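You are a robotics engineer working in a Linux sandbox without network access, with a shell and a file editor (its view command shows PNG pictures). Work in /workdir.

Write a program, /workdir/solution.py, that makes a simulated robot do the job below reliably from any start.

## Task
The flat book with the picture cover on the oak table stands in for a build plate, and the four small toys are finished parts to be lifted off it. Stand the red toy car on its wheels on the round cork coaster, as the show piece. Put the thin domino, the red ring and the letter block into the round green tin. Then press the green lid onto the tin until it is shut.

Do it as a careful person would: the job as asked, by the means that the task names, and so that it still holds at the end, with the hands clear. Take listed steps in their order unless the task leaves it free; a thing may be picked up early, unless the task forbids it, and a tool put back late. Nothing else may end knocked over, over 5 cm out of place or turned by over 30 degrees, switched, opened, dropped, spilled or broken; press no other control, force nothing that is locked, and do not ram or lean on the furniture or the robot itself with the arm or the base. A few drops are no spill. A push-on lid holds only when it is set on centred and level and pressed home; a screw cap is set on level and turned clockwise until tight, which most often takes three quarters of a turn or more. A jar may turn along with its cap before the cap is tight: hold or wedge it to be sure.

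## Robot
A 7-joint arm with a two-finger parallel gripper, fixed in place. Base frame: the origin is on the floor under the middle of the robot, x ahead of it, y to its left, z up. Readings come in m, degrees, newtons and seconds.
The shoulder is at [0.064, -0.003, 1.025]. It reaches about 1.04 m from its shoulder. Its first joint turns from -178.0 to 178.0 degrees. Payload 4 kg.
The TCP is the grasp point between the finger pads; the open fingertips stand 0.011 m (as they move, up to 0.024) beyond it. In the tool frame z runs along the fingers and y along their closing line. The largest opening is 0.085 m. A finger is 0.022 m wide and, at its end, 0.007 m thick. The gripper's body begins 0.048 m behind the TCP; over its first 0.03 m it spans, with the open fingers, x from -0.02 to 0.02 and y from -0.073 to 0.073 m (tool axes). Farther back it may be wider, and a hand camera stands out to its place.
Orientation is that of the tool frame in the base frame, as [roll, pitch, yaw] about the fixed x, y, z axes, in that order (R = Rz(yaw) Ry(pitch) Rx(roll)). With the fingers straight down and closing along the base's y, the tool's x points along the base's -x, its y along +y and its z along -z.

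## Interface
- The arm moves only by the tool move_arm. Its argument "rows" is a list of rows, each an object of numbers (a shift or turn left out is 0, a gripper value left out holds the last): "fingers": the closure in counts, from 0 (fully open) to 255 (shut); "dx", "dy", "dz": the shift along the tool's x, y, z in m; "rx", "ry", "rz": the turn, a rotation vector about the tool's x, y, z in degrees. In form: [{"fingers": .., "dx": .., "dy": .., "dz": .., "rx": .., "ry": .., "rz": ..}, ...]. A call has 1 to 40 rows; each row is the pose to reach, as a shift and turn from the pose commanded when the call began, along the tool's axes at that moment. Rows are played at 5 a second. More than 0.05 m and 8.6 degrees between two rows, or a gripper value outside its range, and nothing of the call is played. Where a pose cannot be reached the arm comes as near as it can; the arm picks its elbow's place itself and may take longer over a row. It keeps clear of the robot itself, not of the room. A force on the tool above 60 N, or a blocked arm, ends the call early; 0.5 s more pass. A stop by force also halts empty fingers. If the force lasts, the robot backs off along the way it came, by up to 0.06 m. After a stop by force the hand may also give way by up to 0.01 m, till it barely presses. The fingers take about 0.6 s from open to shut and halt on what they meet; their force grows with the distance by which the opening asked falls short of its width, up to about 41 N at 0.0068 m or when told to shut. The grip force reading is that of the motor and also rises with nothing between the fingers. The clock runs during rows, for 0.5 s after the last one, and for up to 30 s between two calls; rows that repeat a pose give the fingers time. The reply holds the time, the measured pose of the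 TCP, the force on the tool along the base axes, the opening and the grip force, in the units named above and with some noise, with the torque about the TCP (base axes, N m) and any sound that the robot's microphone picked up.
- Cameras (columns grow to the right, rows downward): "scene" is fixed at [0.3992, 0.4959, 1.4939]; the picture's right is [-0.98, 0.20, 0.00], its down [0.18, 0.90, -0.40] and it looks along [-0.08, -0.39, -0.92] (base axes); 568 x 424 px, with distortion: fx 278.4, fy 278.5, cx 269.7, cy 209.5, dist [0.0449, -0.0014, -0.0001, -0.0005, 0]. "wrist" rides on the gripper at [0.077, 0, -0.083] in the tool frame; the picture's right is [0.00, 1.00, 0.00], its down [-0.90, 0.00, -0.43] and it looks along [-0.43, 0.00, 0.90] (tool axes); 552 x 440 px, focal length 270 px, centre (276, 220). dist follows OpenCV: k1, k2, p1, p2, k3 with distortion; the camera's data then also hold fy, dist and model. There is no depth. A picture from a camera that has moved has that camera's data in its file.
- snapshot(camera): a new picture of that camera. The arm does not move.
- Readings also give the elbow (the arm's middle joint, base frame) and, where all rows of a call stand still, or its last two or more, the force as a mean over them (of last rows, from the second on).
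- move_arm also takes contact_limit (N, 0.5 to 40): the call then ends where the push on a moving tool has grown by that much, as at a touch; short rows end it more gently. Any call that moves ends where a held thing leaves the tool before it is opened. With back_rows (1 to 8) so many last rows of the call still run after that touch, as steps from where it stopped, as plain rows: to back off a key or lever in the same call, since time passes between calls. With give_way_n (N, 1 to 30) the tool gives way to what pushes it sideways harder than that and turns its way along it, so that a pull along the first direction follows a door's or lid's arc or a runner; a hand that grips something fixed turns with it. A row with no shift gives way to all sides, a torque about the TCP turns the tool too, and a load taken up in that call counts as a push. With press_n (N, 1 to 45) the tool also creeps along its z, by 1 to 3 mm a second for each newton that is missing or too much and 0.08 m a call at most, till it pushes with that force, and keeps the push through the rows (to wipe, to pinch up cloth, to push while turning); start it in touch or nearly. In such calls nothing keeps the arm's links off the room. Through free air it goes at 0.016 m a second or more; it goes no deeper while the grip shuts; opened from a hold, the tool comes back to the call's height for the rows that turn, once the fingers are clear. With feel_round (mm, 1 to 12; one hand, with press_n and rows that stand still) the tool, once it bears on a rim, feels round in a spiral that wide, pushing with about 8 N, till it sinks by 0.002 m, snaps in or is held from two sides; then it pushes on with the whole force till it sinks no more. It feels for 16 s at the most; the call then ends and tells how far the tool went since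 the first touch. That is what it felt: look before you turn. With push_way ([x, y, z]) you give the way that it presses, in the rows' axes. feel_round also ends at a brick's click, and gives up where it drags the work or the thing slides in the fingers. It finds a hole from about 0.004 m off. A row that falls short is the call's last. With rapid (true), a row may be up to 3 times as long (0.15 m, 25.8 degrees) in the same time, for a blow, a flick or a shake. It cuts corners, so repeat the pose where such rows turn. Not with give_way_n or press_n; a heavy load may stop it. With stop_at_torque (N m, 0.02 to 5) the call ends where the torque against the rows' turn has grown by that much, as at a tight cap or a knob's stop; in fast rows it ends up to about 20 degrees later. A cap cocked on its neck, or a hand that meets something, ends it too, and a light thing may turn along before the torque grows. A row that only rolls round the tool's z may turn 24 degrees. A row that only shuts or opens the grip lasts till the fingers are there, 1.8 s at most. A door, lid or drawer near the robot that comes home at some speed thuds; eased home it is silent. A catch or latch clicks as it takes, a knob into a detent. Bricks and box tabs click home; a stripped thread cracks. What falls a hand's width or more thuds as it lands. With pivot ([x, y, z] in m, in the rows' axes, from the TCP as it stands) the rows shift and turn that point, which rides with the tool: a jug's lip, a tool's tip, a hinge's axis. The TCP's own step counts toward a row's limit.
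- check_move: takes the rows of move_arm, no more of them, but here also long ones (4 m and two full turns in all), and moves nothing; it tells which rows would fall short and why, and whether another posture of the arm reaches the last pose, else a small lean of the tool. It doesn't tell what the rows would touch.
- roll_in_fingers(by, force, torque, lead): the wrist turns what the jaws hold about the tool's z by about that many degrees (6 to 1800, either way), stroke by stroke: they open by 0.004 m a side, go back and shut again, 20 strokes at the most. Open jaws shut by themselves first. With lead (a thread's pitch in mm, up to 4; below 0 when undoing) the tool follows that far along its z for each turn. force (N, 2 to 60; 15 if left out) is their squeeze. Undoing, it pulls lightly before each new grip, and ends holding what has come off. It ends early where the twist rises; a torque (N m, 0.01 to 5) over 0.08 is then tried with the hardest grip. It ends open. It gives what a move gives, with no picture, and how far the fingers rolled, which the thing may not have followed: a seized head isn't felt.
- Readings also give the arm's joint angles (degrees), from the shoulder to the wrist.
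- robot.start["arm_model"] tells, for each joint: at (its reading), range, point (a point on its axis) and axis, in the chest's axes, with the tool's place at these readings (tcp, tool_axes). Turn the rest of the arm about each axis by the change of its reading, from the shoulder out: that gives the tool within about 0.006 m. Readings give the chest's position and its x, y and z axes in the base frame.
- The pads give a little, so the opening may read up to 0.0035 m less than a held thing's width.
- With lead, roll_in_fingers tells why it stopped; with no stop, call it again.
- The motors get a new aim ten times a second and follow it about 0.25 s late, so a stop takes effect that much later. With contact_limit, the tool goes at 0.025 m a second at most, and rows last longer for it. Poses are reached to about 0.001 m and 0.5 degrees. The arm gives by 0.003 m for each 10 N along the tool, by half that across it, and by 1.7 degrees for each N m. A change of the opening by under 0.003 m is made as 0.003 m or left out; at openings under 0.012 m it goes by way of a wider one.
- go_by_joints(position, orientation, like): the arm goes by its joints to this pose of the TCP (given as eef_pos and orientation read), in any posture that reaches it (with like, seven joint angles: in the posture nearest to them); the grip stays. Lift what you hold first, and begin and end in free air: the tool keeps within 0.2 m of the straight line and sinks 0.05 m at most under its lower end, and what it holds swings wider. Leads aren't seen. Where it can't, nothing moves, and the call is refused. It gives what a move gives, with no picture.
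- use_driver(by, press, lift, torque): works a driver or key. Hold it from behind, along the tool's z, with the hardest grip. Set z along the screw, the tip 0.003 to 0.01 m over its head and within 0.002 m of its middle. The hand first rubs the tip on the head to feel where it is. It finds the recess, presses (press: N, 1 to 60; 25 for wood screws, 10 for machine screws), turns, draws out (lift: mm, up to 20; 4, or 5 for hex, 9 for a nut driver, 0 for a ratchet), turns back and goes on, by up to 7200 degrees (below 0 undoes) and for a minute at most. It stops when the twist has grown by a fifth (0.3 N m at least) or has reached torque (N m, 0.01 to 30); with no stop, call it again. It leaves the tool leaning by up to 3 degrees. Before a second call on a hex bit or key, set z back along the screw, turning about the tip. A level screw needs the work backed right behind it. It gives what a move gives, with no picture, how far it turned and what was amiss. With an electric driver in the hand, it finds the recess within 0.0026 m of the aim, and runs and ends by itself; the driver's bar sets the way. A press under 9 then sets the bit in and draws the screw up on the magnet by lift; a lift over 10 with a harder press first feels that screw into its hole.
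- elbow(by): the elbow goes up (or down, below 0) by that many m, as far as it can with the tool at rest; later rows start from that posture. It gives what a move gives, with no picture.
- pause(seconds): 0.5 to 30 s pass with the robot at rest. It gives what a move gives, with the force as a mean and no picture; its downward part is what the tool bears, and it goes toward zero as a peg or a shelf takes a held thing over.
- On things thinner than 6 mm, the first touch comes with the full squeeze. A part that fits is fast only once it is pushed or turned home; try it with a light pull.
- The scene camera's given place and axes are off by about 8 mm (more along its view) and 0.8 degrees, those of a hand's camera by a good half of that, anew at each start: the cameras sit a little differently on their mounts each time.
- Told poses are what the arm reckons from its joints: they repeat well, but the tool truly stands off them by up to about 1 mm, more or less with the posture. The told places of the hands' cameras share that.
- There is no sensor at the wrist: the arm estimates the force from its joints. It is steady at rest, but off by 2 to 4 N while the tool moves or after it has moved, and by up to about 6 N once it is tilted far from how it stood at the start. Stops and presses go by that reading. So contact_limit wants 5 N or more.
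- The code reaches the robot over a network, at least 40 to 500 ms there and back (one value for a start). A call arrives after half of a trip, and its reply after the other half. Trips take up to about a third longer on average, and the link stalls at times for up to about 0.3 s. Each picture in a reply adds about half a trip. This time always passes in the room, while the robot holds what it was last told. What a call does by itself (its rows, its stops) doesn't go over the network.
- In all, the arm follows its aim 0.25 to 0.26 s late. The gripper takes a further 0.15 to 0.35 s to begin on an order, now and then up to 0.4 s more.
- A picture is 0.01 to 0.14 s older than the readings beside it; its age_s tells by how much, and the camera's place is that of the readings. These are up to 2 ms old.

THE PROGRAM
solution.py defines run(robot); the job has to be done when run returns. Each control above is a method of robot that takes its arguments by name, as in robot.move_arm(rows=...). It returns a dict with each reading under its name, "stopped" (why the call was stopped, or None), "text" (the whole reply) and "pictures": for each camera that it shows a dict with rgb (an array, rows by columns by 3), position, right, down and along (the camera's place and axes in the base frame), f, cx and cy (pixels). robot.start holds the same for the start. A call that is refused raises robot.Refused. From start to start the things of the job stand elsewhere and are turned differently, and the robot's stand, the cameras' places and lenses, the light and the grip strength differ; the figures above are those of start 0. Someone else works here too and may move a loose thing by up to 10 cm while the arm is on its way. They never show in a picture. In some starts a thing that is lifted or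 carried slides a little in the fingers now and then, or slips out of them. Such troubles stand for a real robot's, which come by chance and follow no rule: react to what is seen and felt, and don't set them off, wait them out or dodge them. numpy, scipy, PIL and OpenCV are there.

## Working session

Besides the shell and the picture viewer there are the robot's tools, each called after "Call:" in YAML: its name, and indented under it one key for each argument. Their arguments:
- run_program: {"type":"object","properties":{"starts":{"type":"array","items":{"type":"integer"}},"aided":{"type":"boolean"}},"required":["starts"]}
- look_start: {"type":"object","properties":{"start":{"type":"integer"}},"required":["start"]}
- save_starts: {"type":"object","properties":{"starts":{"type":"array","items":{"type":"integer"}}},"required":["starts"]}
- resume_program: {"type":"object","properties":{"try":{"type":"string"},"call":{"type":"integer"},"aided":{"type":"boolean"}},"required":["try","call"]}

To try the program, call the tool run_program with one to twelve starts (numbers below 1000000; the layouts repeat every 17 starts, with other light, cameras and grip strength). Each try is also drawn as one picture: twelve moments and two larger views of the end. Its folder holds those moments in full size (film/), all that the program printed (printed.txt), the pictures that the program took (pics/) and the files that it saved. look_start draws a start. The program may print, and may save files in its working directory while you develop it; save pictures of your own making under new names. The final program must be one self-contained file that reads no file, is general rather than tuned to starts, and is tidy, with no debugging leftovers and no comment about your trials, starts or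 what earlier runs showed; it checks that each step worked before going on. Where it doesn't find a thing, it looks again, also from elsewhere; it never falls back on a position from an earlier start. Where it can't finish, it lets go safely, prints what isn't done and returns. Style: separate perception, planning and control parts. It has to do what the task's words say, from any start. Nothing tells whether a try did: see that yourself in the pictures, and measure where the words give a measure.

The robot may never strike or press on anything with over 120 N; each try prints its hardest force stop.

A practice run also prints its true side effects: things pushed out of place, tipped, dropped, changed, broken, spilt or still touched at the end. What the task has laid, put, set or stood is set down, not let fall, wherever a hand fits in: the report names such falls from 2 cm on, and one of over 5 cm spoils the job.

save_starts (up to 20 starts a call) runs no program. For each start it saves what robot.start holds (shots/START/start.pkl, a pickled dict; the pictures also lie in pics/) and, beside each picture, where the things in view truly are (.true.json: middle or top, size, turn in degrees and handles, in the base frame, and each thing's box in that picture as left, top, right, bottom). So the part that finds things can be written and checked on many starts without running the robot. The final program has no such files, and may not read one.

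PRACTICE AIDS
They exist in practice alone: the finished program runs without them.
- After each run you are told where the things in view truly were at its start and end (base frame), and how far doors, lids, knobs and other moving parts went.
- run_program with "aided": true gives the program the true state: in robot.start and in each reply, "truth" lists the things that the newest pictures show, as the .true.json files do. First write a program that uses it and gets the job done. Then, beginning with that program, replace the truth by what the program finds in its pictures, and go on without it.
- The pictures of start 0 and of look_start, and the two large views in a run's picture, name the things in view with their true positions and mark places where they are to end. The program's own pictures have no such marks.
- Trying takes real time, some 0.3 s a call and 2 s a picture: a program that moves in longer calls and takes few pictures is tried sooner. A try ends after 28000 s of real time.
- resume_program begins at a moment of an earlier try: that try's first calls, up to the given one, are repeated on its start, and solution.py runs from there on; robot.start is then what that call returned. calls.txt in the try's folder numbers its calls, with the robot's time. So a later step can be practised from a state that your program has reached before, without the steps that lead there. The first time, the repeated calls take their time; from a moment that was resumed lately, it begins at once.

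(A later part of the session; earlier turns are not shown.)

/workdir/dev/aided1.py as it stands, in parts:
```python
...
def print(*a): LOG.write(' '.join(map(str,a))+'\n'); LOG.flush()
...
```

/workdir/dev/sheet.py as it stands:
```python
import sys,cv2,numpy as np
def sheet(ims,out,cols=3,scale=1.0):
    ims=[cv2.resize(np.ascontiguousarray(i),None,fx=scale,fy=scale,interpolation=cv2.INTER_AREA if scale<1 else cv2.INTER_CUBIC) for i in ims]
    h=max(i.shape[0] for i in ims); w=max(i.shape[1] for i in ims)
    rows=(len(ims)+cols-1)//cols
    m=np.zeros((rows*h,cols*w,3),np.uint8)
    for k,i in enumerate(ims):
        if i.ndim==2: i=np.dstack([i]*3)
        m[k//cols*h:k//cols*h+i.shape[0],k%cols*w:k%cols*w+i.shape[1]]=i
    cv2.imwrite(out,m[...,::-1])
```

Call:
run_program:
  starts: [1,2,3,4,5,6,7,8]
  aided: true

```text
start 1: the program ran to its end; ended at 184 s after 125 calls; force stops 0; side effects: none; picture: runs/005_start1/film.png
truly, at the start (base frame, m): toy car middle [0.38, 0.225, 0.811], turned 90.0 degrees; coaster middle [0.463, 0.464, 0.763], turned 130.0 degrees; red ring middle [0.475, 0.31, 0.786], turned 90.0 degrees; games tin middle [0.405, -0.222, 0.802], turned -120.0 degrees; letter block middle [0.475, 0.19, 0.792], turned 90.0 degrees; domino middle [0.38, 0.335, 0.779], turned 90.0 degrees; mug middle [0.65, -0.26, 0.807], turned -120.0 degrees; teaspoon middle [0.64, -0.14, 0.767], turned 170.0 degrees; mug middle [0.65, -0.42, 0.807], turned -70.0 degrees
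truly, at the end (base frame, m): toy car middle [0.464, 0.465, 0.802], turned 50.0 degrees; coaster middle [0.463, 0.464, 0.763], turned 130.0 degrees; red ring middle [0.409, -0.186, 0.775], turned -46.0 degrees; games tin middle [0.405, -0.222, 0.802], turned -120.0 degrees; letter block middle [0.36, -0.249, 0.781], turned 106.0 degrees; domino middle [0.443, -0.246, 0.768], turned -33.0 degrees; teaspoon middle [0.64, -0.14, 0.767], turned 170.0 degrees; mug middle [0.65, -0.26, 0.807], turned -120.0 degrees; mug middle [0.65, -0.42, 0.807], turned -70.0 degrees; lid middle [0.67, 0.06, 0.777], turned 90.0 degrees; kettle switch middle [0.794, -0.427, 0.798], turned to 0.0 degrees (shut 0.0, open 14.0)
truly, parts that move: rear axle of the toy car turns from 0 (shut) to 360 (open) degrees: -0 at the start, -0 to 9.2 on the way, 9.2 at the end; front axle of the toy car turns from 0 (shut) to 360 (open) degrees: -0 at the start, -0 to 8.8 on the way, 8.8 at the end; kettle lid turns from 0 (shut) to 82 (open) degrees: -0 at the start, -0 to -0 on the way, -0 at the end; remote power key slides from 0 (shut) to 2 (open) mm: -0 at the start, -0 to -0 on the way, -0 at the end; remote louder key slides from 0 (shut) to 2 (open) mm: -0 at the start, -0 to -0 on the way, -0 at the end; remote channel key slides from 0 (shut) to 2 (open) mm: -0 at the start, -0 to -0 on the way, -0 at the end; remote quieter key slides from 0 (shut) to 2 (open) mm: -0 at the start, -0 to -0 on the way, -0 at the end; remote mute key slides from 0 (shut) to 2 (open) mm: -0 at the start, -0 to -0 on the way, -0 at the end

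start 2: the program ran to its end; ended at 239 s after 125 calls; force stops 0; side effects: none; picture: runs/005_start2/film.png
truly, at the start (base frame, m): toy car middle [0.48, 0.225, 0.811], turned 90.0 degrees; coaster middle [0.526, 0.604, 0.763], turned -99.0 degrees; red ring middle [0.575, 0.31, 0.786], turned 90.0 degrees; games tin middle [0.47, -0.155, 0.802], turned -29.0 degrees; letter block middle [0.575, 0.19, 0.792], turned 90.0 degrees; domino middle [0.48, 0.335, 0.779], turned 90.0 degrees; rear axle of the toy car middle [0.48, 0.189, 0.791], turned to -0.0 degrees (shut 0.0, open 360.0); front axle of the toy car middle [0.48, 0.261, 0.791], turned to -0.0 degrees (shut 0.0, open 360.0); book middle [0.53, 0.26, 0.767], turned 90.0 degrees
truly, at the end (base frame, m): toy car middle [0.528, 0.606, 0.802], turned 53.0 degrees; games tin middle [0.471, -0.155, 0.802], turned -29.0 degrees; lid middle [0.471, -0.156, 0.849], turned 64.0 degrees; teaspoon middle [0.74, -0.14, 0.767], turned 170.0 degrees; right table drawer middle [0.56, -0.1, 0.65], slid to 0.0 (shut 0.0, open 0.33); mug middle [0.75, -0.26, 0.807], turned -120.0 degrees; mug middle [0.75, -0.42, 0.807], turned -70.0 degrees
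truly, parts that move: rear axle of the toy car turns from 0 (shut) to 360 (open) degrees: -0 at the start, -0 to 9 on the way, 9 at the end; front axle of the toy car turns from 0 (shut) to 360 (open) degrees: -0 at the start, -0 to 10.4 on the way, 10.4 at the end; remote power key slides from 0 (shut) to 2 (open) mm: -0 at the start, -0 to -0 on the way, -0 at the end; remote louder key slides from 0 (shut) to 2 (open) mm: -0 at the start, -0 to -0 on the way, -0 at the end; remote channel key slides from 0 (shut) to 2 (open) mm: -0 at the start, -0 to -0 on the way, -0 at the end; remote quieter key slides from 0 (shut) to 2 (open) mm: -0 at the start, -0 to -0 on the way, -0 at the end; remote mute key slides from 0 (shut) to 2 (open) mm: -0 at the start, -0 to -0 on the way, -0 at the end; left table drawer slides from 0 (shut) to 330 (open) mm: 0 at the start, 0 to 0 on the way, 0 at the end

start 3: the program ran to its end; ended at 178 s after 125 calls; force stops 0; side effects: none; picture: runs/005_start3/film.png
truly, at the start (base frame, m): toy car middle [0.43, 0.275, 0.811], turned 90.0 degrees; coaster middle [0.418, 0.52, 0.763], turned 57.0 degrees; red ring middle [0.525, 0.36, 0.786], turned 90.0 degrees; games tin middle [0.423, -0.11, 0.802], turned -8.0 degrees; letter block middle [0.525, 0.24, 0.792], turned 90.0 degrees; domino middle [0.43, 0.385, 0.779], turned 90.0 degrees; front axle of the toy car middle [0.43, 0.311, 0.791], turned to -0.0 degrees (shut 0.0, open 360.0); rear axle of the toy car middle [0.43, 0.239, 0.791], turned to -0.0 degrees (shut 0.0, open 360.0); book middle [0.48, 0.31, 0.767], turned 90.0 degrees; lid middle [0.72, 0.11, 0.777], turned 90.0 degrees
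truly, at the end (base frame, m): games tin middle [0.423, -0.11, 0.802], turned -8.0 degrees; lid middle [0.424, -0.11, 0.849], turned 64.0 degrees; teaspoon middle [0.69, -0.09, 0.767], turned 170.0 degrees; right table drawer middle [0.51, -0.05, 0.65], slid to 0.0 (shut 0.0, open 0.33); mug middle [0.7, -0.21, 0.807], turned -120.0 degrees; mug middle [0.7, -0.37, 0.807], turned -70.0 degrees
truly, parts that move: front axle of the toy car turns from 0 (shut) to 360 (open) degrees: -0 at the start, -9.2 to -0 on the way, -9.2 at the end; rear axle of the toy car turns from 0 (shut) to 360 (open) degrees: -0 at the start, -7 to -0 on the way, -7 at the end; remote power key slides from 0 (shut) to 2 (open) mm: -0 at the start, -0 to -0 on the way, -0 at the end; remote louder key slides from 0 (shut) to 2 (open) mm: -0 at the start, -0 to -0 on the way, -0 at the end; remote quieter key slides from 0 (shut) to 2 (open) mm: -0 at the start, -0 to -0 on the way, -0 at the end; remote channel key slides from 0 (shut) to 2 (open) mm: -0 at the start, -0 to -0 on the way, -0 at the end; remote mute key slides from 0 (shut) to 2 (open) mm: -0 at the start, -0 to -0 on the way, -0 at the end; left table drawer slides from 0 (shut) to 330 (open) mm: 0 at the start, 0 to 0 on the way, 0 at the end

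start 4: the program ran to its end; ended at 191 s after 125 calls; force stops 0; side effects: none; picture: runs/005_start4/film.png
truly, at the start (base frame, m): toy car middle [0.43, 0.175, 0.811], turned 90.0 degrees; coaster middle [0.369, 0.448, 0.763], turned -171.0 degrees; red ring middle [0.525, 0.26, 0.786], turned 90.0 degrees; games tin middle [0.407, -0.068, 0.802], turned 105.0 degrees; letter block middle [0.525, 0.14, 0.792], turned 90.0 degrees; domino middle [0.43, 0.285, 0.779], turned 90.0 degrees; front axle of the toy car middle [0.43, 0.211, 0.791], turned to -0.0 degrees (shut 0.0, open 360.0); rear axle of the toy car middle [0.43, 0.139, 0.791], turned to -0.0 degrees (shut 0.0, open 360.0); book middle [0.48, 0.21, 0.767], turned 90.0 degrees
truly, at the end (base frame, m): toy car middle [0.37, 0.449, 0.802], turned 56.0 degrees; coaster middle [0.369, 0.448, 0.763], turned -171.0 degrees; games tin middle [0.407, -0.068, 0.802], turned 105.0 degrees; lid middle [0.408, -0.068, 0.849], turned 78.0 degrees; right table drawer middle [0.51, -0.15, 0.65], slid to 0.0 (shut 0.0, open 0.33); book middle [0.48, 0.21, 0.767], turned 90.0 degrees; teaspoon middle [0.69, -0.19, 0.767], turned 170.0 degrees; mug middle [0.7, -0.31, 0.807], turned -120.0 degrees
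truly, parts that move: front axle of the toy car turns from 0 (shut) to 360 (open) degrees: -0 at the start, -0 to 0.7 on the way, 0.1 at the end; rear axle of the toy car turns from 0 (shut) to 360 (open) degrees: -0 at the start, -1.5 to 0.4 on the way, -1.5 at the end; remote power key slides from 0 (shut) to 2 (open) mm: -0 at the start, -0 to -0 on the way, -0 at the end; remote louder key slides from 0 (shut) to 2 (open) mm: -0 at the start, -0 to -0 on the way, -0 at the end; remote quieter key slides from 0 (shut) to 2 (open) mm: -0 at the start, -0 to -0 on the way, -0 at the end; remote channel key slides from 0 (shut) to 2 (open) mm: -0 at the start, -0 to -0 on the way, -0 at the end; remote mute key slides from 0 (shut) to 2 (open) mm: -0 at the start, -0 to -0 on the way, -0 at the end; right table drawer slides from 0 (shut) to 330 (open) mm: 0 at the start, 0 to 0 on the way, 0 at the end

start 5: the program ran to its end; ended at 186 s after 125 calls; force stops 0; side effects: none; picture: runs/005_start5/film.png
truly, at the start (base frame, m): toy car middle [0.48, 0.225, 0.811], turned 90.0 degrees; coaster middle [0.72, 0.473, 0.763], turned -113.0 degrees; red ring middle [0.575, 0.31, 0.786], turned 90.0 degrees; games tin middle [0.497, -0.116, 0.802], turned -125.0 degrees; letter block middle [0.575, 0.19, 0.792], turned 90.0 degrees; domino middle [0.48, 0.335, 0.779], turned 90.0 degrees; front axle of the toy car middle [0.48, 0.261, 0.791], turned to -0.0 degrees (shut 0.0, open 360.0); rear axle of the toy car middle [0.48, 0.189, 0.791], turned to -0.0 degrees (shut 0.0, open 360.0); book middle [0.53, 0.26, 0.767], turned 90.0 degrees
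truly, at the end (base frame, m): toy car middle [0.723, 0.475, 0.802], turned 36.0 degrees; coaster middle [0.72, 0.473, 0.763], turned -113.0 degrees; games tin middle [0.498, -0.116, 0.802], turned -125.0 degrees; lid middle [0.498, -0.116, 0.849], turned 70.0 degrees; teaspoon middle [0.74, -0.14, 0.767], turned 170.0 degrees; right table drawer middle [0.56, -0.1, 0.65], slid to 0.0 (shut 0.0, open 0.33); mug middle [0.75, -0.26, 0.807], turned -120.0 degrees; mug middle [0.75, -0.42, 0.807], turned -70.0 degrees; book middle [0.53, 0.26, 0.767], turned 90.0 degrees
truly, parts that move: front axle of the toy car turns from 0 (shut) to 360 (open) degrees: -0 at the start, -0.2 to 8.9 on the way, 8.9 at the end; rear axle of the toy car turns from 0 (shut) to 360 (open) degrees: -0 at the start, -0 to 10.2 on the way, 10.2 at the end; remote power key slides from 0 (shut) to 2 (open) mm: -0 at the start, -0 to -0 on the way, -0 at the end; remote louder key slides from 0 (shut) to 2 (open) mm: -0 at the start, -0 to -0 on the way, -0 at the end; remote quieter key slides from 0 (shut) to 2 (open) mm: -0 at the start, -0 to -0 on the way, -0 at the end; remote channel key slides from 0 (shut) to 2 (open) mm: -0 at the start, -0 to -0 on the way, -0 at the end; remote mute key slides from 0 (shut) to 2 (open) mm: -0 at the start, -0 to -0 on the way, -0 at the end; left table drawer slides from 0 (shut) to 330 (open) mm: 0 at the start, 0 to 0 on the way, 0 at the end

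start 6: the program ran to its end; ended at 196 s after 125 calls; force stops 0; side effects: none; picture: runs/005_start6/film.png
truly, at the start (base frame, m): toy car middle [0.38, 0.275, 0.811], turned 90.0 degrees; coaster middle [0.332, 0.639, 0.763], turned -112.0 degrees; red ring middle [0.475, 0.36, 0.786], turned 90.0 degrees; games tin middle [0.362, -0.132, 0.802], turned -102.0 degrees; letter block middle [0.475, 0.24, 0.792], turned 90.0 degrees; domino middle [0.38, 0.385, 0.779], turned 90.0 degrees; front axle of the toy car middle [0.38, 0.311, 0.791], turned to -0.0 degrees (shut 0.0, open 360.0); rear axle of the toy car middle [0.38, 0.239, 0.791], turned to -0.0 degrees (shut 0.0, open 360.0); book middle [0.43, 0.31, 0.767], turned 90.0 degrees
truly, at the end (base frame, m): toy car middle [0.333, 0.641, 0.802], turned 68.0 degrees; coaster middle [0.332, 0.639, 0.763], turned -112.0 degrees; red ring middle [0.407, 0.403, 0.786], turned 67.0 degrees; games tin middle [0.362, -0.132, 0.802], turned -102.0 degrees; lid middle [0.362, -0.132, 0.849], turned 55.0 degrees; teaspoon middle [0.64, -0.09, 0.767], turned 170.0 degrees; mug middle [0.65, -0.21, 0.807], turned -120.0 degrees; mug middle [0.65, -0.37, 0.807], turned -70.0 degrees
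truly, parts that move: front axle of the toy car turns from 0 (shut) to 360 (open) degrees: -0 at the start, -0 to 10.6 on the way, 10.6 at the end; rear axle of the toy car turns from 0 (shut) to 360 (open) degrees: -0 at the start, -0 to 9 on the way, 9 at the end; remote power key slides from 0 (shut) to 2 (open) mm: -0 at the start, -0 to -0 on the way, -0 at the end; remote louder key slides from 0 (shut) to 2 (open) mm: -0 at the start, -0 to -0 on the way, -0 at the end; remote quieter key slides from 0 (shut) to 2 (open) mm: -0 at the start, -0 to -0 on the way, -0 at the end; remote channel key slides from 0 (shut) to 2 (open) mm: -0 at the start, -0 to -0 on the way, -0 at the end; remote mute key slides from 0 (shut) to 2 (open) mm: -0 at the start, -0 to -0 on the way, -0 at the end; left table drawer slides from 0 (shut) to 330 (open) mm: 0 at the start, 0 to 0 on the way, 0 at the end

start 7: the program ran to its end; ended at 195 s after 125 calls; force stops 0; side effects: none; picture: runs/005_start7/film.png
truly, at the start (base frame, m): toy car middle [0.38, 0.225, 0.811], turned 90.0 degrees; coaster middle [0.328, 0.5, 0.763], turned -119.0 degrees; red ring middle [0.475, 0.31, 0.786], turned 90.0 degrees; games tin middle [0.438, -0.19, 0.802], turned -170.0 degrees; letter block middle [0.475, 0.19, 0.792], turned 90.0 degrees; domino middle [0.38, 0.335, 0.779], turned 90.0 degrees; teaspoon middle [0.64, -0.14, 0.767], turned 170.0 degrees; mug middle [0.65, -0.26, 0.807], turned -120.0 degrees; lid middle [0.67, 0.06, 0.777], turned 90.0 degrees; rear axle of the toy car middle [0.38, 0.189, 0.791], turned to -0.0 degrees (shut 0.0, open 360.0); mug middle [0.65, -0.42, 0.807], turned -70.0 degrees
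truly, at the end (base frame, m): toy car middle [0.326, 0.497, 0.802], turned 62.0 degrees; coaster middle [0.328, 0.5, 0.763], turned -119.0 degrees; games tin middle [0.439, -0.19, 0.802], turned -170.0 degrees; letter block middle [0.475, 0.19, 0.792], turned 90.0 degrees; lid middle [0.439, -0.19, 0.849], turned 58.0 degrees; teaspoon middle [0.64, -0.14, 0.767], turned 170.0 degrees; mug middle [0.65, -0.26, 0.807], turned -120.0 degrees; mug middle [0.65, -0.42, 0.807], turned -70.0 degrees; milk jug middle [0.84, -0.13, 0.81], turned -90.0 degrees; kettle switch middle [0.794, -0.427, 0.798], turned to 0.0 degrees (shut 0.0, open 14.0)
truly, parts that move: rear axle of the toy car turns from 0 (shut) to 360 (open) degrees: -0 at the start, -14.4 to 0.5 on the way, -14.4 at the end; front axle of the toy car turns from 0 (shut) to 360 (open) degrees: -0 at the start, -9.1 to 0.6 on the way, -9.1 at the end; kettle lid turns from 0 (shut) to 82 (open) degrees: -0 at the start, -0 to -0 on the way, -0 at the end; remote power key slides from 0 (shut) to 2 (open) mm: -0 at the start, -0 to -0 on the way, -0 at the end; remote louder key slides from 0 (shut) to 2 (open) mm: -0 at the start, -0 to -0 on the way, -0 at the end; remote channel key slides from 0 (shut) to 2 (open) mm: -0 at the start, -0 to -0 on the way, -0 at the end; remote quieter key slides from 0 (shut) to 2 (open) mm: -0 at the start, -0 to -0 on the way, -0 at the end; remote mute key slides from 0 (shut) to 2 (open) mm: -0 at the start, -0 to -0 on the way, -0 at the end

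start 8: the program ran to its end; ended at 190 s after 125 calls; force stops 0; side effects: none; picture: runs/005_start8/film.png
truly, at the start (base frame, m): toy car middle [0.43, 0.225, 0.811], turned 90.0 degrees; coaster middle [0.535, 0.717, 0.763], turned -177.0 degrees; red ring middle [0.525, 0.31, 0.786], turned 90.0 degrees; games tin middle [0.447, -0.143, 0.802], turned -18.0 degrees; letter block middle [0.525, 0.19, 0.792], turned 90.0 degrees; domino middle [0.43, 0.335, 0.779], turned 90.0 degrees; teaspoon middle [0.69, -0.14, 0.767], turned 170.0 degrees; rear axle of the toy car middle [0.43, 0.189, 0.791], turned to -0.0 degrees (shut 0.0, open 360.0)
truly, at the end (base frame, m): toy car middle [0.537, 0.719, 0.802], turned 57.0 degrees; coaster middle [0.535, 0.717, 0.763], turned -177.0 degrees; games tin middle [0.447, -0.143, 0.802], turned -18.0 degrees; lid middle [0.447, -0.143, 0.849], turned 65.0 degrees; teaspoon middle [0.69, -0.14, 0.767], turned 170.0 degrees; mug middle [0.7, -0.26, 0.807], turned -120.0 degrees; mug middle [0.7, -0.42, 0.807], turned -70.0 degrees; book middle [0.48, 0.26, 0.767], turned 90.0 degrees
truly, parts that move: rear axle of the toy car turns from 0 (shut) to 360 (open) degrees: -0 at the start, -0 to 9.4 on the way, 9.4 at the end; front axle of the toy car turns from 0 (shut) to 360 (open) degrees: -0 at the start, -0 to 8.5 on the way, 8.5 at the end; remote power key slides from 0 (shut) to 2 (open) mm: -0 at the start, -0 to -0 on the way, -0 at the end; remote louder key slides from 0 (shut) to 2 (open) mm: -0 at the start, -0 to -0 on the way, -0 at the end; remote channel key slides from 0 (shut) to 2 (open) mm: -0 at the start, -0 to -0 on the way, -0 at the end; remote quieter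 key slides from 0 (shut) to 2 (open) mm: -0 at the start, -0 to -0 on the way, -0 at the end; remote mute key slides from 0 (shut) to 2 (open) mm: -0 at the start, -0 to -0 on the way, -0 at the end; left table drawer slides from 0 (shut) to 330 (open) mm: 0 at the start, 0 to 0 on the way, 0 at the end
```

```bash
cd /workdir; for i in 1 2 3 4 5 6 7 8; do echo == $i; grep -E "heard|left the|slip|fell|short|blocked" runs/005_start$i/log.txt | cut -c1-330; done; echo; grep -A12 "TRUE red ring" runs/005_start6/log.txt | cut -c1-200 | head -12; echo; grep -B3 -A8 -m1 "0.475  *0.19  *0.8058" runs/005_start7/log.txt | cut -c1-160; echo; tail -19 runs/005_start1/log.txt | head -9| cut -c1-200
```

```text
== 1
go [0.9872 0.1254 0.8723] 146.1 [0.9053, 0.1089, 0.8877] [179.9, -25.1, 7.3] F [0.1, 0.6, 0.3] w 0.0851 0.0 ['out of reach, approached as far as the arm can: row 9 (row 9: joint 4 at its end (1 is at the shoulder); short by 0.012 m and 0.0 degrees)']
go [ 1.02  -0.13   0.835] 147.9 [0.9058, 0.1057, 0.8864] [179.9, -25.1, 7.3] F [0.5, -0.6, -1.3] w 0.0452 0.1 ['out of reach, approached as far as the arm can: row 1 (row 1: joint 4 at its end (1 is at the shoulder); short by 0.035 m and 4.0 degrees)']
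go [ 1.02 -0.13  0.81] 148.8 [0.9057, 0.1018, 0.8854] [179.8, -24.9, 7.3] F [-1.3, 0.3, 1.8] w 0.0452 0.1 ['out of reach, approached as far as the arm can: row 1 (row 1: joint 4 at its end (1 is at the shoulder); short by 0.007 m and 1.0 degrees)']
touch [ 1.02 -0.13  0.79] 150.1 [0.9067, 0.0962, 0.882] [179.9, -24.9, 7.2] F [-1.0, -0.6, 1.6] w 0.0452 0.0 ['out of reach, approached as far as the arm can: row 2 (row 2: joint 4 at its end (1 is at the shoulder); short by 0.008 m and 1.0 degrees)']
go [0.8962 0.0943 0.9059] 153.7 [0.9049, 0.0957, 0.8862] [179.9, -24.7, 7.2] F [-0.1, -1.2, -0.6] w 0.0 31.9 ['out of reach, approached as far as the arm can: row 1 (row 1: joint 4 at its end (1 is at the shoulder); short by 0.004 m and 5.0 degrees)']
go [0.8665 0.0902 0.9909] 154.8 [0.9031, 0.095, 0.888] [179.8, -24.4, 7.2] F [0.1, -1.6, 1.6] w 0.0 32.0 ['out of reach, approached as far as the arm can: row 1 (row 1: joint 4 at its end (1 is at the shoulder); short by 0.016 m and 4.0 degrees)']
== 2
press 10 224.2 [0.4701, -0.1549, 0.8754] [-179.9, -0.3, -20.6] F [-0.5, 0.4, 9.2] w 0.0205 26.9 ['mean force: [-0.52, 0.43, 7.75]', 'heard: snap']
== 3
press 10 167.3 [0.423, -0.11, 0.8753] [179.8, -0.3, -16.6] F [-1.3, 0.7, 8.1] w 0.0208 32.9 ['mean force: [-1.3, 0.99, 7.53]', 'heard: snap']
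== 4
press 10 179.2 [0.4071, -0.0681, 0.8747] [-180.0, -0.2, -10.9] F [-3.2, 0.3, 8.8] w 0.0213 20.0 ['mean force: [-2.78, 0.24, 7.37]', 'heard: snap']
== 5
press 10 174.8 [0.4964, -0.116, 0.8745] [-179.8, -0.4, -14.9] F [-4.1, 1.4, 10.2] w 0.0204 44.3 ['mean force: [-3.76, 1.22, 7.58]', 'heard: snap']
== 6
grip 255 93.0 [0.4249, 0.3832, 0.8009] [179.6, -0.2, 41.4] F [-0.5, -2.4, 3.7] w 0.0368 22.6 ['mean force: [-0.75, -0.75, 8.28]', 'stopped in row 1: the held thing left the tool; the commanded pose is now the measured one']
go [0.425  0.383  0.8273] 94.7 [0.4263, 0.3844, 0.8205] [-179.9, -0.3, 41.5] F [0.6, -0.4, 4.5] w 0.0 33.6 ['stopped in row 3: the held thing left the tool; the commanded pose is now the measured one']
go [0.9875 0.1738 0.8723] 155.0 [0.9, 0.147, 0.8898] [-179.6, -25.3, 9.3] F [-2.8, 0.4, 1.7] w 0.0853 0.0 ['out of reach, approached as far as the arm can: row 9 (row 9: joint 4 at its end (1 is at the shoulder); short by 0.018 m and 0.0 degrees)']
press 10 184.0 [0.3622, -0.1318, 0.875] [179.9, 0.1, -23.5] F [-1.0, -0.1, 8.0] w 0.0209 45.0 ['mean force: [-1.02, 0.07, 7.64]', 'heard: snap']
== 7
go [0.475  0.19   0.8358] 127.2 [0.4756, 0.1904, 0.8357] [179.8, 0.3, -0.1] F [1.2, -1.3, -1.3] w 0.0 20.9 ['stopped in row 5: the held thing left the tool; the commanded pose is now the measured one']
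press 10 182.9 [0.4379, -0.1899, 0.8749] [-180.0, 0.1, -26.9] F [0.0, -1.1, 9.2] w 0.0204 25.9 ['mean force: [0.16, -1.25, 7.8]', 'heard: snap']
== 8
press 10 178.2 [0.4473, -0.1434, 0.8754] [-179.9, -0.2, -20.0] F [-2.9, 0.4, 9.9] w 0.0213 24.1 ['mean force: [-2.31, 0.25, 7.91]', 'heard: snap']

   TRUE red ring [0.475, 0.36, 0.786] -> [0.425, 0.383, 0.786] 83.0 0
go [0.425  0.383  0.8053] 89.5 [0.4255, 0.3841, 0.8087] [-179.8, -0.3, 41.3] F [0.7, -0.1, 6.0] w 0.078 1.4 []
go [0.425  0.383  0.7973] 91.0 [0.4241, 0.384, 0.797] [-179.7, -0.2, 41.5] F [-1.6, 1.4, 8.6] w 0.0797 2.6 []
grip 255 93.0 [0.4249, 0.3832, 0.8009] [179.6, -0.2, 41.4] F [-0.5, -2.4, 3.7] w 0.0368 22.6 ['mean force: [-0.75, -0.75, 8.28]', 'stopped in row 1: the held thing left the tool; the commanded pose is
   TRUE red ring [0.425, 0.383, 0.786] -> [0.414, 0.395, 0.786] 65.0 1
go [0.425  0.383  0.8273] 94.7 [0.4263, 0.3844, 0.8205] [-179.9, -0.3, 41.5] F [0.6, -0.4, 4.5] w 0.0 33.6 ['stopped in row 3: the held thing left the tool; the commanded pose is now the measured one'
   TRUE red ring [0.414, 0.395, 0.786] -> [0.407, 0.404, 0.786] 67.0 0
go [0.425  0.383  0.8873] 96.4 [0.4236, 0.3821, 0.8843] [-179.9, -0.1, 41.5] F [0.1, -2.0, 0.3] w 0.0 34.1 []
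go [ 0.3582 -0.0992  0.8903] 100.7 [0.358, -0.0997, 0.8922] [-180.0, -0.2, -83.6] F [0.1, 2.2, 1.2] w 0.0 33.3 []
go [ 0.3582 -0.0992  0.8903] 102.0 [0.3578, -0.0986, 0.8904] [-180.0, -0.3, -83.5] F [-0.4, 1.2, 1.8] w 0.0 33.8 []
go [ 0.3582 -0.0992  0.7953] 106.6 [0.3579, -0.0989, 0.7954] [179.8, 0.2, -83.4] F [-0.9, 0.1, 3.9] w 0.0 34.0 []
touch [ 0.3582 -0.0992  0.7773] 109.6 [0.3581, -0.0991, 0.7879] [179.8, 0.2, -83.4] F [-1.9, 0.1, 3.5] w 0.0 33.8 ["stopped in row 12: the force on the tool changed by as much as was asked; the comman

go [0.4452 0.176  0.8923] 118.6 [0.4449, 0.1768, 0.8921] [-180.0, -25.1, 25.2] F [-0.3, -1.1, -0.5] w 0.0691 0.0 []
go [0.475  0.19   0.8558] 120.7 [0.4753, 0.1898, 0.8555] [179.8, 0.2, -0.1] F [1.2, -0.1, 0.1] w 0.054 0.1 []
go [0.475  0.19   0.8138] 122.4 [0.4751, 0.1895, 0.8143] [-179.8, 0.1, 0.0] F [1.3, -1.5, -0.7] w 0.054 0.1 []
go [0.475  0.19   0.8058] 123.8 [0.4748, 0.1901, 0.8056] [-179.8, 0.1, -0.1] F [1.6, -2.9, -0.7] w 0.054 0.0 []
grip 255 125.3 [0.4746, 0.19, 0.8057] [-179.9, -0.3, 0.0] F [1.6, -4.2, -0.3] w 0.034 25.5 ['mean force: [1.67, -3.76, -0.33]']
go [0.475  0.19   0.8358] 127.2 [0.4756, 0.1904, 0.8357] [179.8, 0.3, -0.1] F [1.2, -1.3, -1.3] w 0.0 20.9 ['stopped in row 5: the held thing left the tool; the
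go [0.475  0.19   0.8958] 128.7 [0.4754, 0.1897, 0.8962] [180.0, 0.1, -0.2] F [2.6, -2.1, 0.0] w 0.0 21.4 []
go [ 0.4004 -0.2148  0.8988] 132.3 [0.4015, -0.215, 0.8979] [179.8, -0.1, 33.8] F [0.8, -1.1, 0.8] w 0.0 21.3 []
go [ 0.4004 -0.2148  0.8988] 133.7 [0.4002, -0.2143, 0.8993] [-179.8, 0.1, 33.3] F [0.3, -0.1, 1.0] w 0.0 21.1 []
go [ 0.4004 -0.2148  0.8038] 138.3 [0.4009, -0.2151, 0.8037] [-179.8, 0.1, 33.3] F [1.3, -1.4, -0.4] w 0.0 21.0 []
touch [ 0.4004 -0.2148  0.7858] 142.7 [0.4008, -0.2149, 0.7881] [179.8, -0.2, 33.3] F [0.9, -1.9, 1.9] w 0.0 20.5 ["stopped in row 18: the force on the tool cha
grip 117 144.4 [0.4008, -0.2149, 0.7885] [179.7, -0.2, 33.7] F [0.9, -1.4, 1.3] w 0.0456 0.0 ['mean force: [0.95, -1.76, 1.57]']

   TRUE lid [1.02, 0.13, 0.97] -> [1.02, -0.13, 0.867] -90.0 0
   TRUE lid [1.02, -0.13, 0.867] -> [0.67, 0.06, 0.777] 90.0 0
{'name': 'lid', 'centre': [0.67, 0.06, 0.777], 'size': [0.202, 0.202, 0.034], 'yaw': 90.0, 'tilt': 0, 'foot_top_z': [0.76, 0.794], 'handles': [[0.67, 0.06, 0.789]]}
go [0.8665 0.0902 0.9909] 154.8 [0.9031, 0.095, 0.888] [179.8, -24.4, 7.2] F [0.1, -1.6, 1.6] w 0.0 32.0 ['out of reach, approached as far as the arm can: row 1 (row 1: joint 4 at its end (1 is at the
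go [ 0.405  -0.222   0.9909] 161.9 [0.4063, -0.2233, 0.9905] [-179.7, 0.0, -32.6] F [-0.2, 0.7, -0.8] w 0.0 32.3 []
{'name': 'lid', 'centre': [0.67, 0.06, 0.777], 'size': [0.202, 0.202, 0.034], 'yaw': 90.0, 'tilt': 0, 'foot_top_z': [0.76, 0.794], 'handles': [[0.67, 0.06, 0.789]]} {'name': 'games tin', 'centre': [0.
go [ 0.405  -0.222   0.9779] 163.4 [0.4044, -0.2224, 0.9775] [179.7, 0.1, -32.6] F [0.0, -1.0, 2.1] w 0.0 31.9 []
touch [ 0.405  -0.222   0.9459] 170.6 [0.4052, -0.2223, 0.9463] [-179.8, 0.0, -32.6] F [0.7, 1.5, 0.5] w 0.0 32.3 []
{'name': 'lid', 'centre': [0.67, 0.06, 0.777], 'size': [0.202, 0.202, 0.034], 'yaw': 90.0, 'tilt': 0, 'foot_top_z': [0.76, 0.794], 'handles': [[0.67, 0.06, 0.789]]}
```

```bash
cd /workdir; cat > dev/inhand.py <<'E'
import pickle,sys,glob,numpy as np
from scipy.spatial.transform import Rotation as Rot
for f in sorted(glob.glob('runs/005*/log.pkl')):
    L=pickle.load(open(f,'rb')); ref={}
    for l in L:
        s=l['state']
        if s['finger_force']<10 or s['width']<0.005: continue
        R=Rot.from_euler('xyz',s['orientation'],degrees=True).as_matrix()
        for t in l['truth']:
            if 'size' not in t: continue
            d=R.T@(np.array(t['centre'])-s['eef_pos'])
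            if np.linalg.norm(d)<0.035:
                r=ref.setdefault(t['name'],d)
                if np.linalg.norm(d-r)>0.002 or t['tilt']>1: print(f[5:15],l['tag'],t['name'],np.round((d-r)*1000,1),t['tilt'])
E
python3 dev/inhand.py; python3 - <<'E'
import pickle,sys,glob; sys.path.insert(0,'dev')
from sheet import sheet
ims=[]
for f in sorted(glob.glob('runs/005*/log.pkl')):
    L=pickle.load(open(f,'rb'))
    for i in (1,2,3,14,15,32): ims.append(L[i]['pictures']['wrist']['rgb'])
sheet(ims,'dev/v.png',6,0.5)
E
```

```text
005_start1 domino over domino [-0.4 -0.3  2.4] 0
005_start1 letter block over letter block [-0.8  0.2  8. ] 1
005_start2 lid pressed lid [-0.4 -1.1 -1.9] 0
005_start3 car over toy car [-3.2 -0.2  6.8] 2
005_start3 car down toy car [-2.7 -0.5  6.7] 0
005_start7 car over toy car [-1.7  0.2  3.9] 1
005_start7 car down toy car [-2.1  0.6  4.1] 1
005_start8 lid pressed lid [-0.6 -0.2 -2.3] 0
```

View /workdir/dev/v.png

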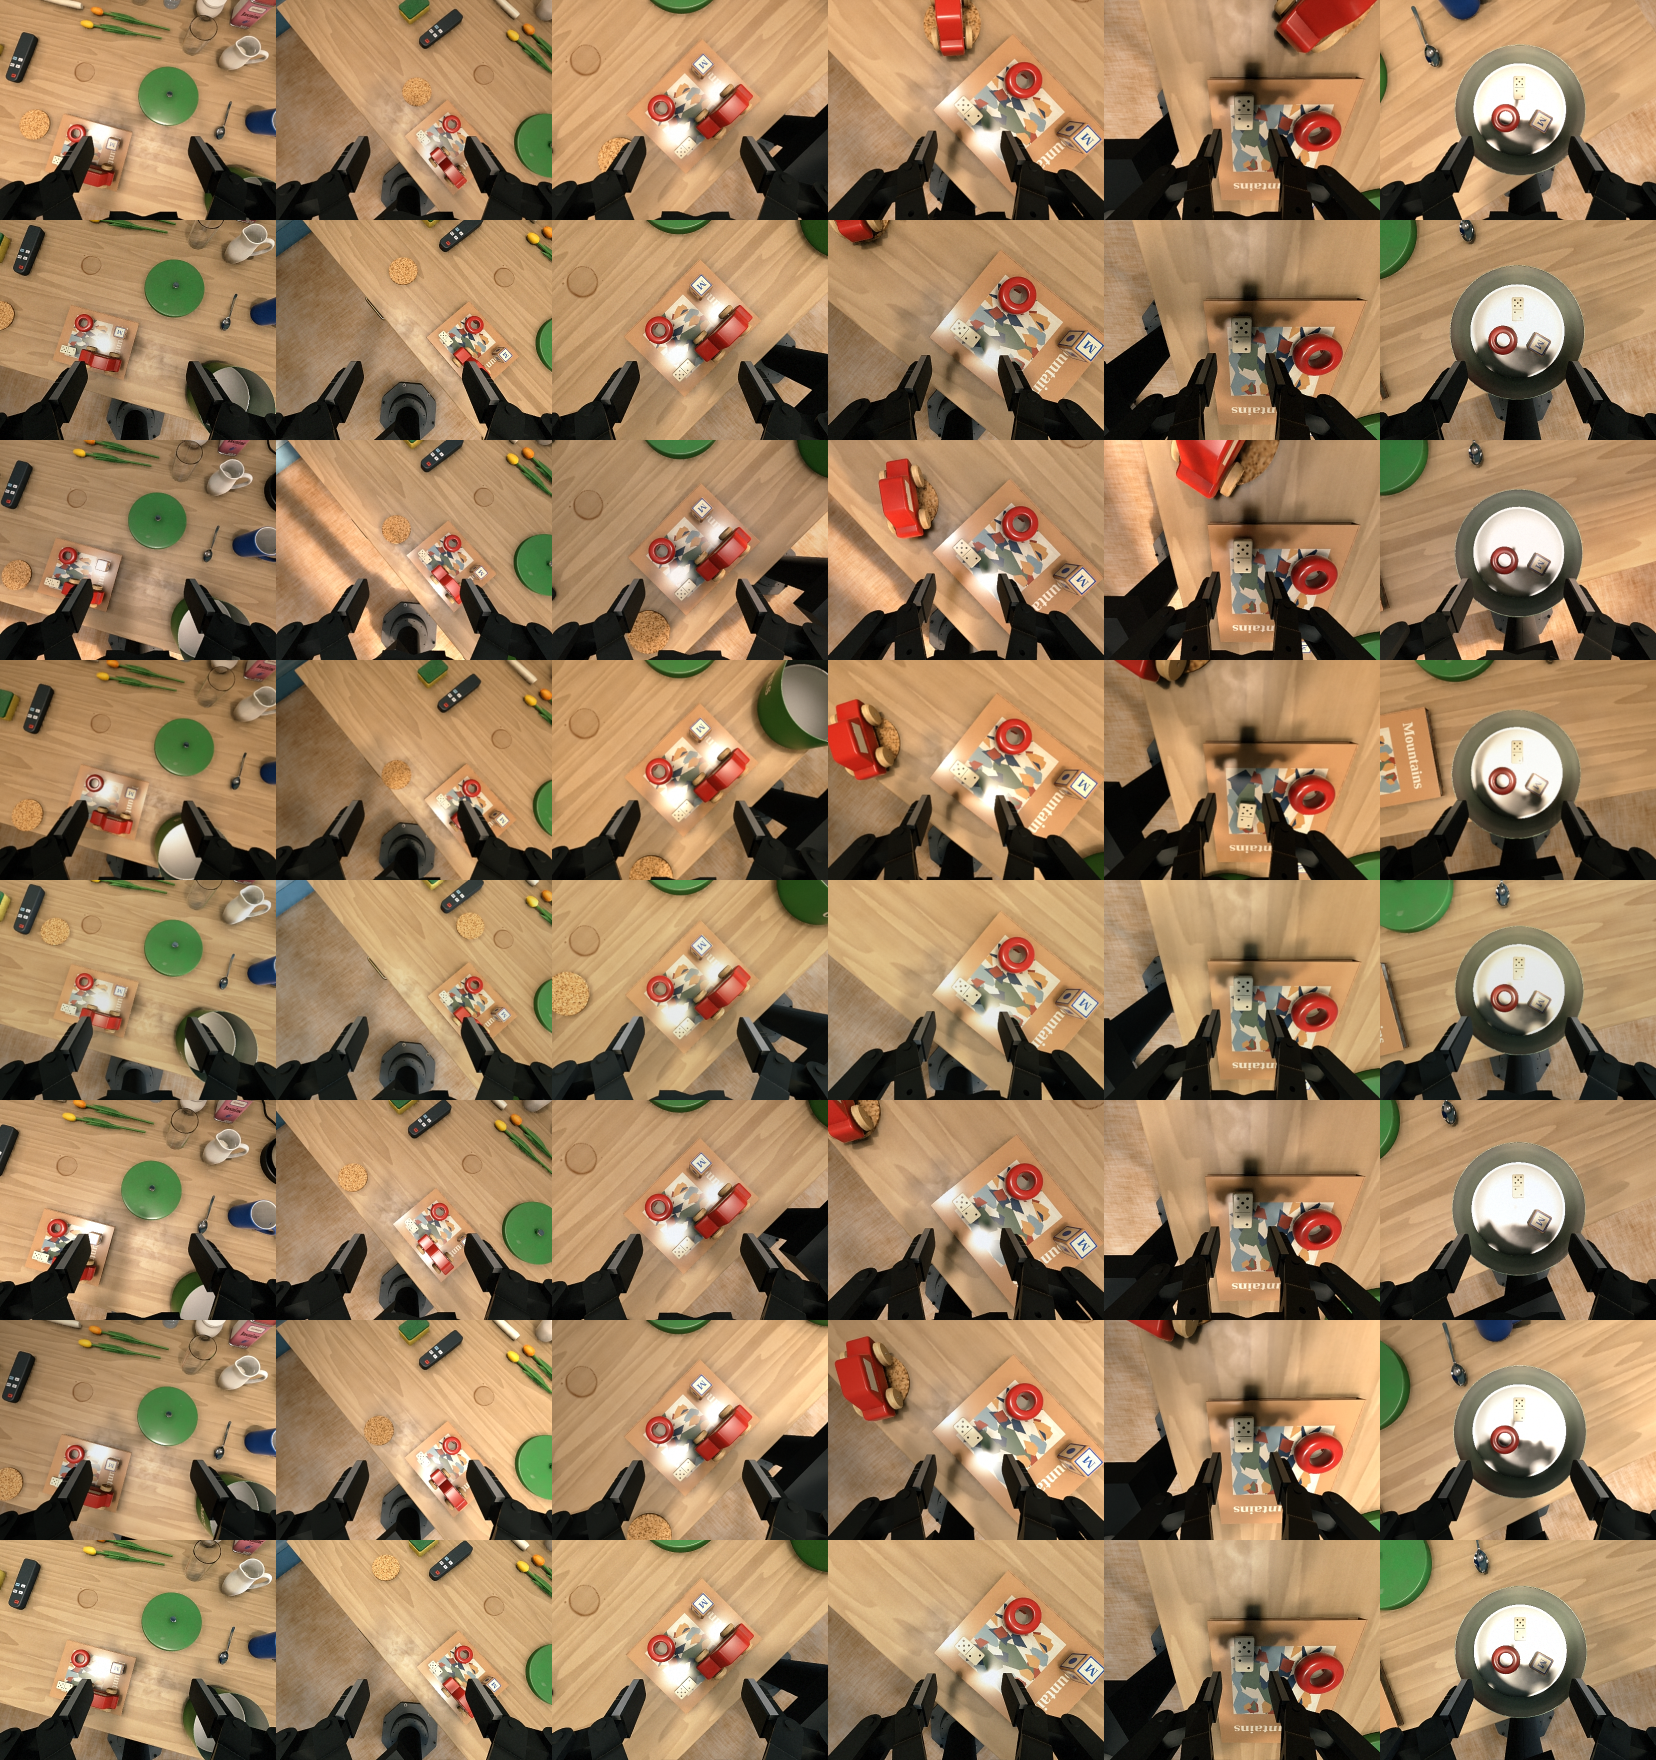

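```bash
cd /workdir; python3 - <<'E'
import pickle,sys,glob,cv2,numpy as np; sys.path.insert(0,'dev')
from sheet import sheet
def crop(l,name,half=45):
    p=l['pictures']['wrist']; t=[t for t in l['truth'] if t['name']==name][0]; b=t['box']; c=((b[0]+b[2])//2,(b[1]+b[3])//2)
    im=cv2.getRectSubPix(p['rgb'],(2*half,2*half),c); return cv2.resize(im,(400,400),interpolation=cv2.INTER_CUBIC)
E=pickle.load(open('runs/003_start0/explore0.pkl','rb')); L=pickle.load(open('runs/005_start8/log.pkl','rb'))
ims=[crop(E[2],'letter block',60),crop(E[11],'letter block',80),crop(L[4],'letter block',35),crop(L[27],'letter block',70),
crop(L[14],'letter block',50),crop(L[6],'domino',45),crop(E[2],'red ring',60),crop(E[11],'toy car',130)]
sheet(ims,'dev/v.png',4)
E
```

```text
Traceback (most recent call last):
  File "<stdin>", line 7, in <module>
  File "<stdin>", line 4, in crop
KeyError: 'box'
```

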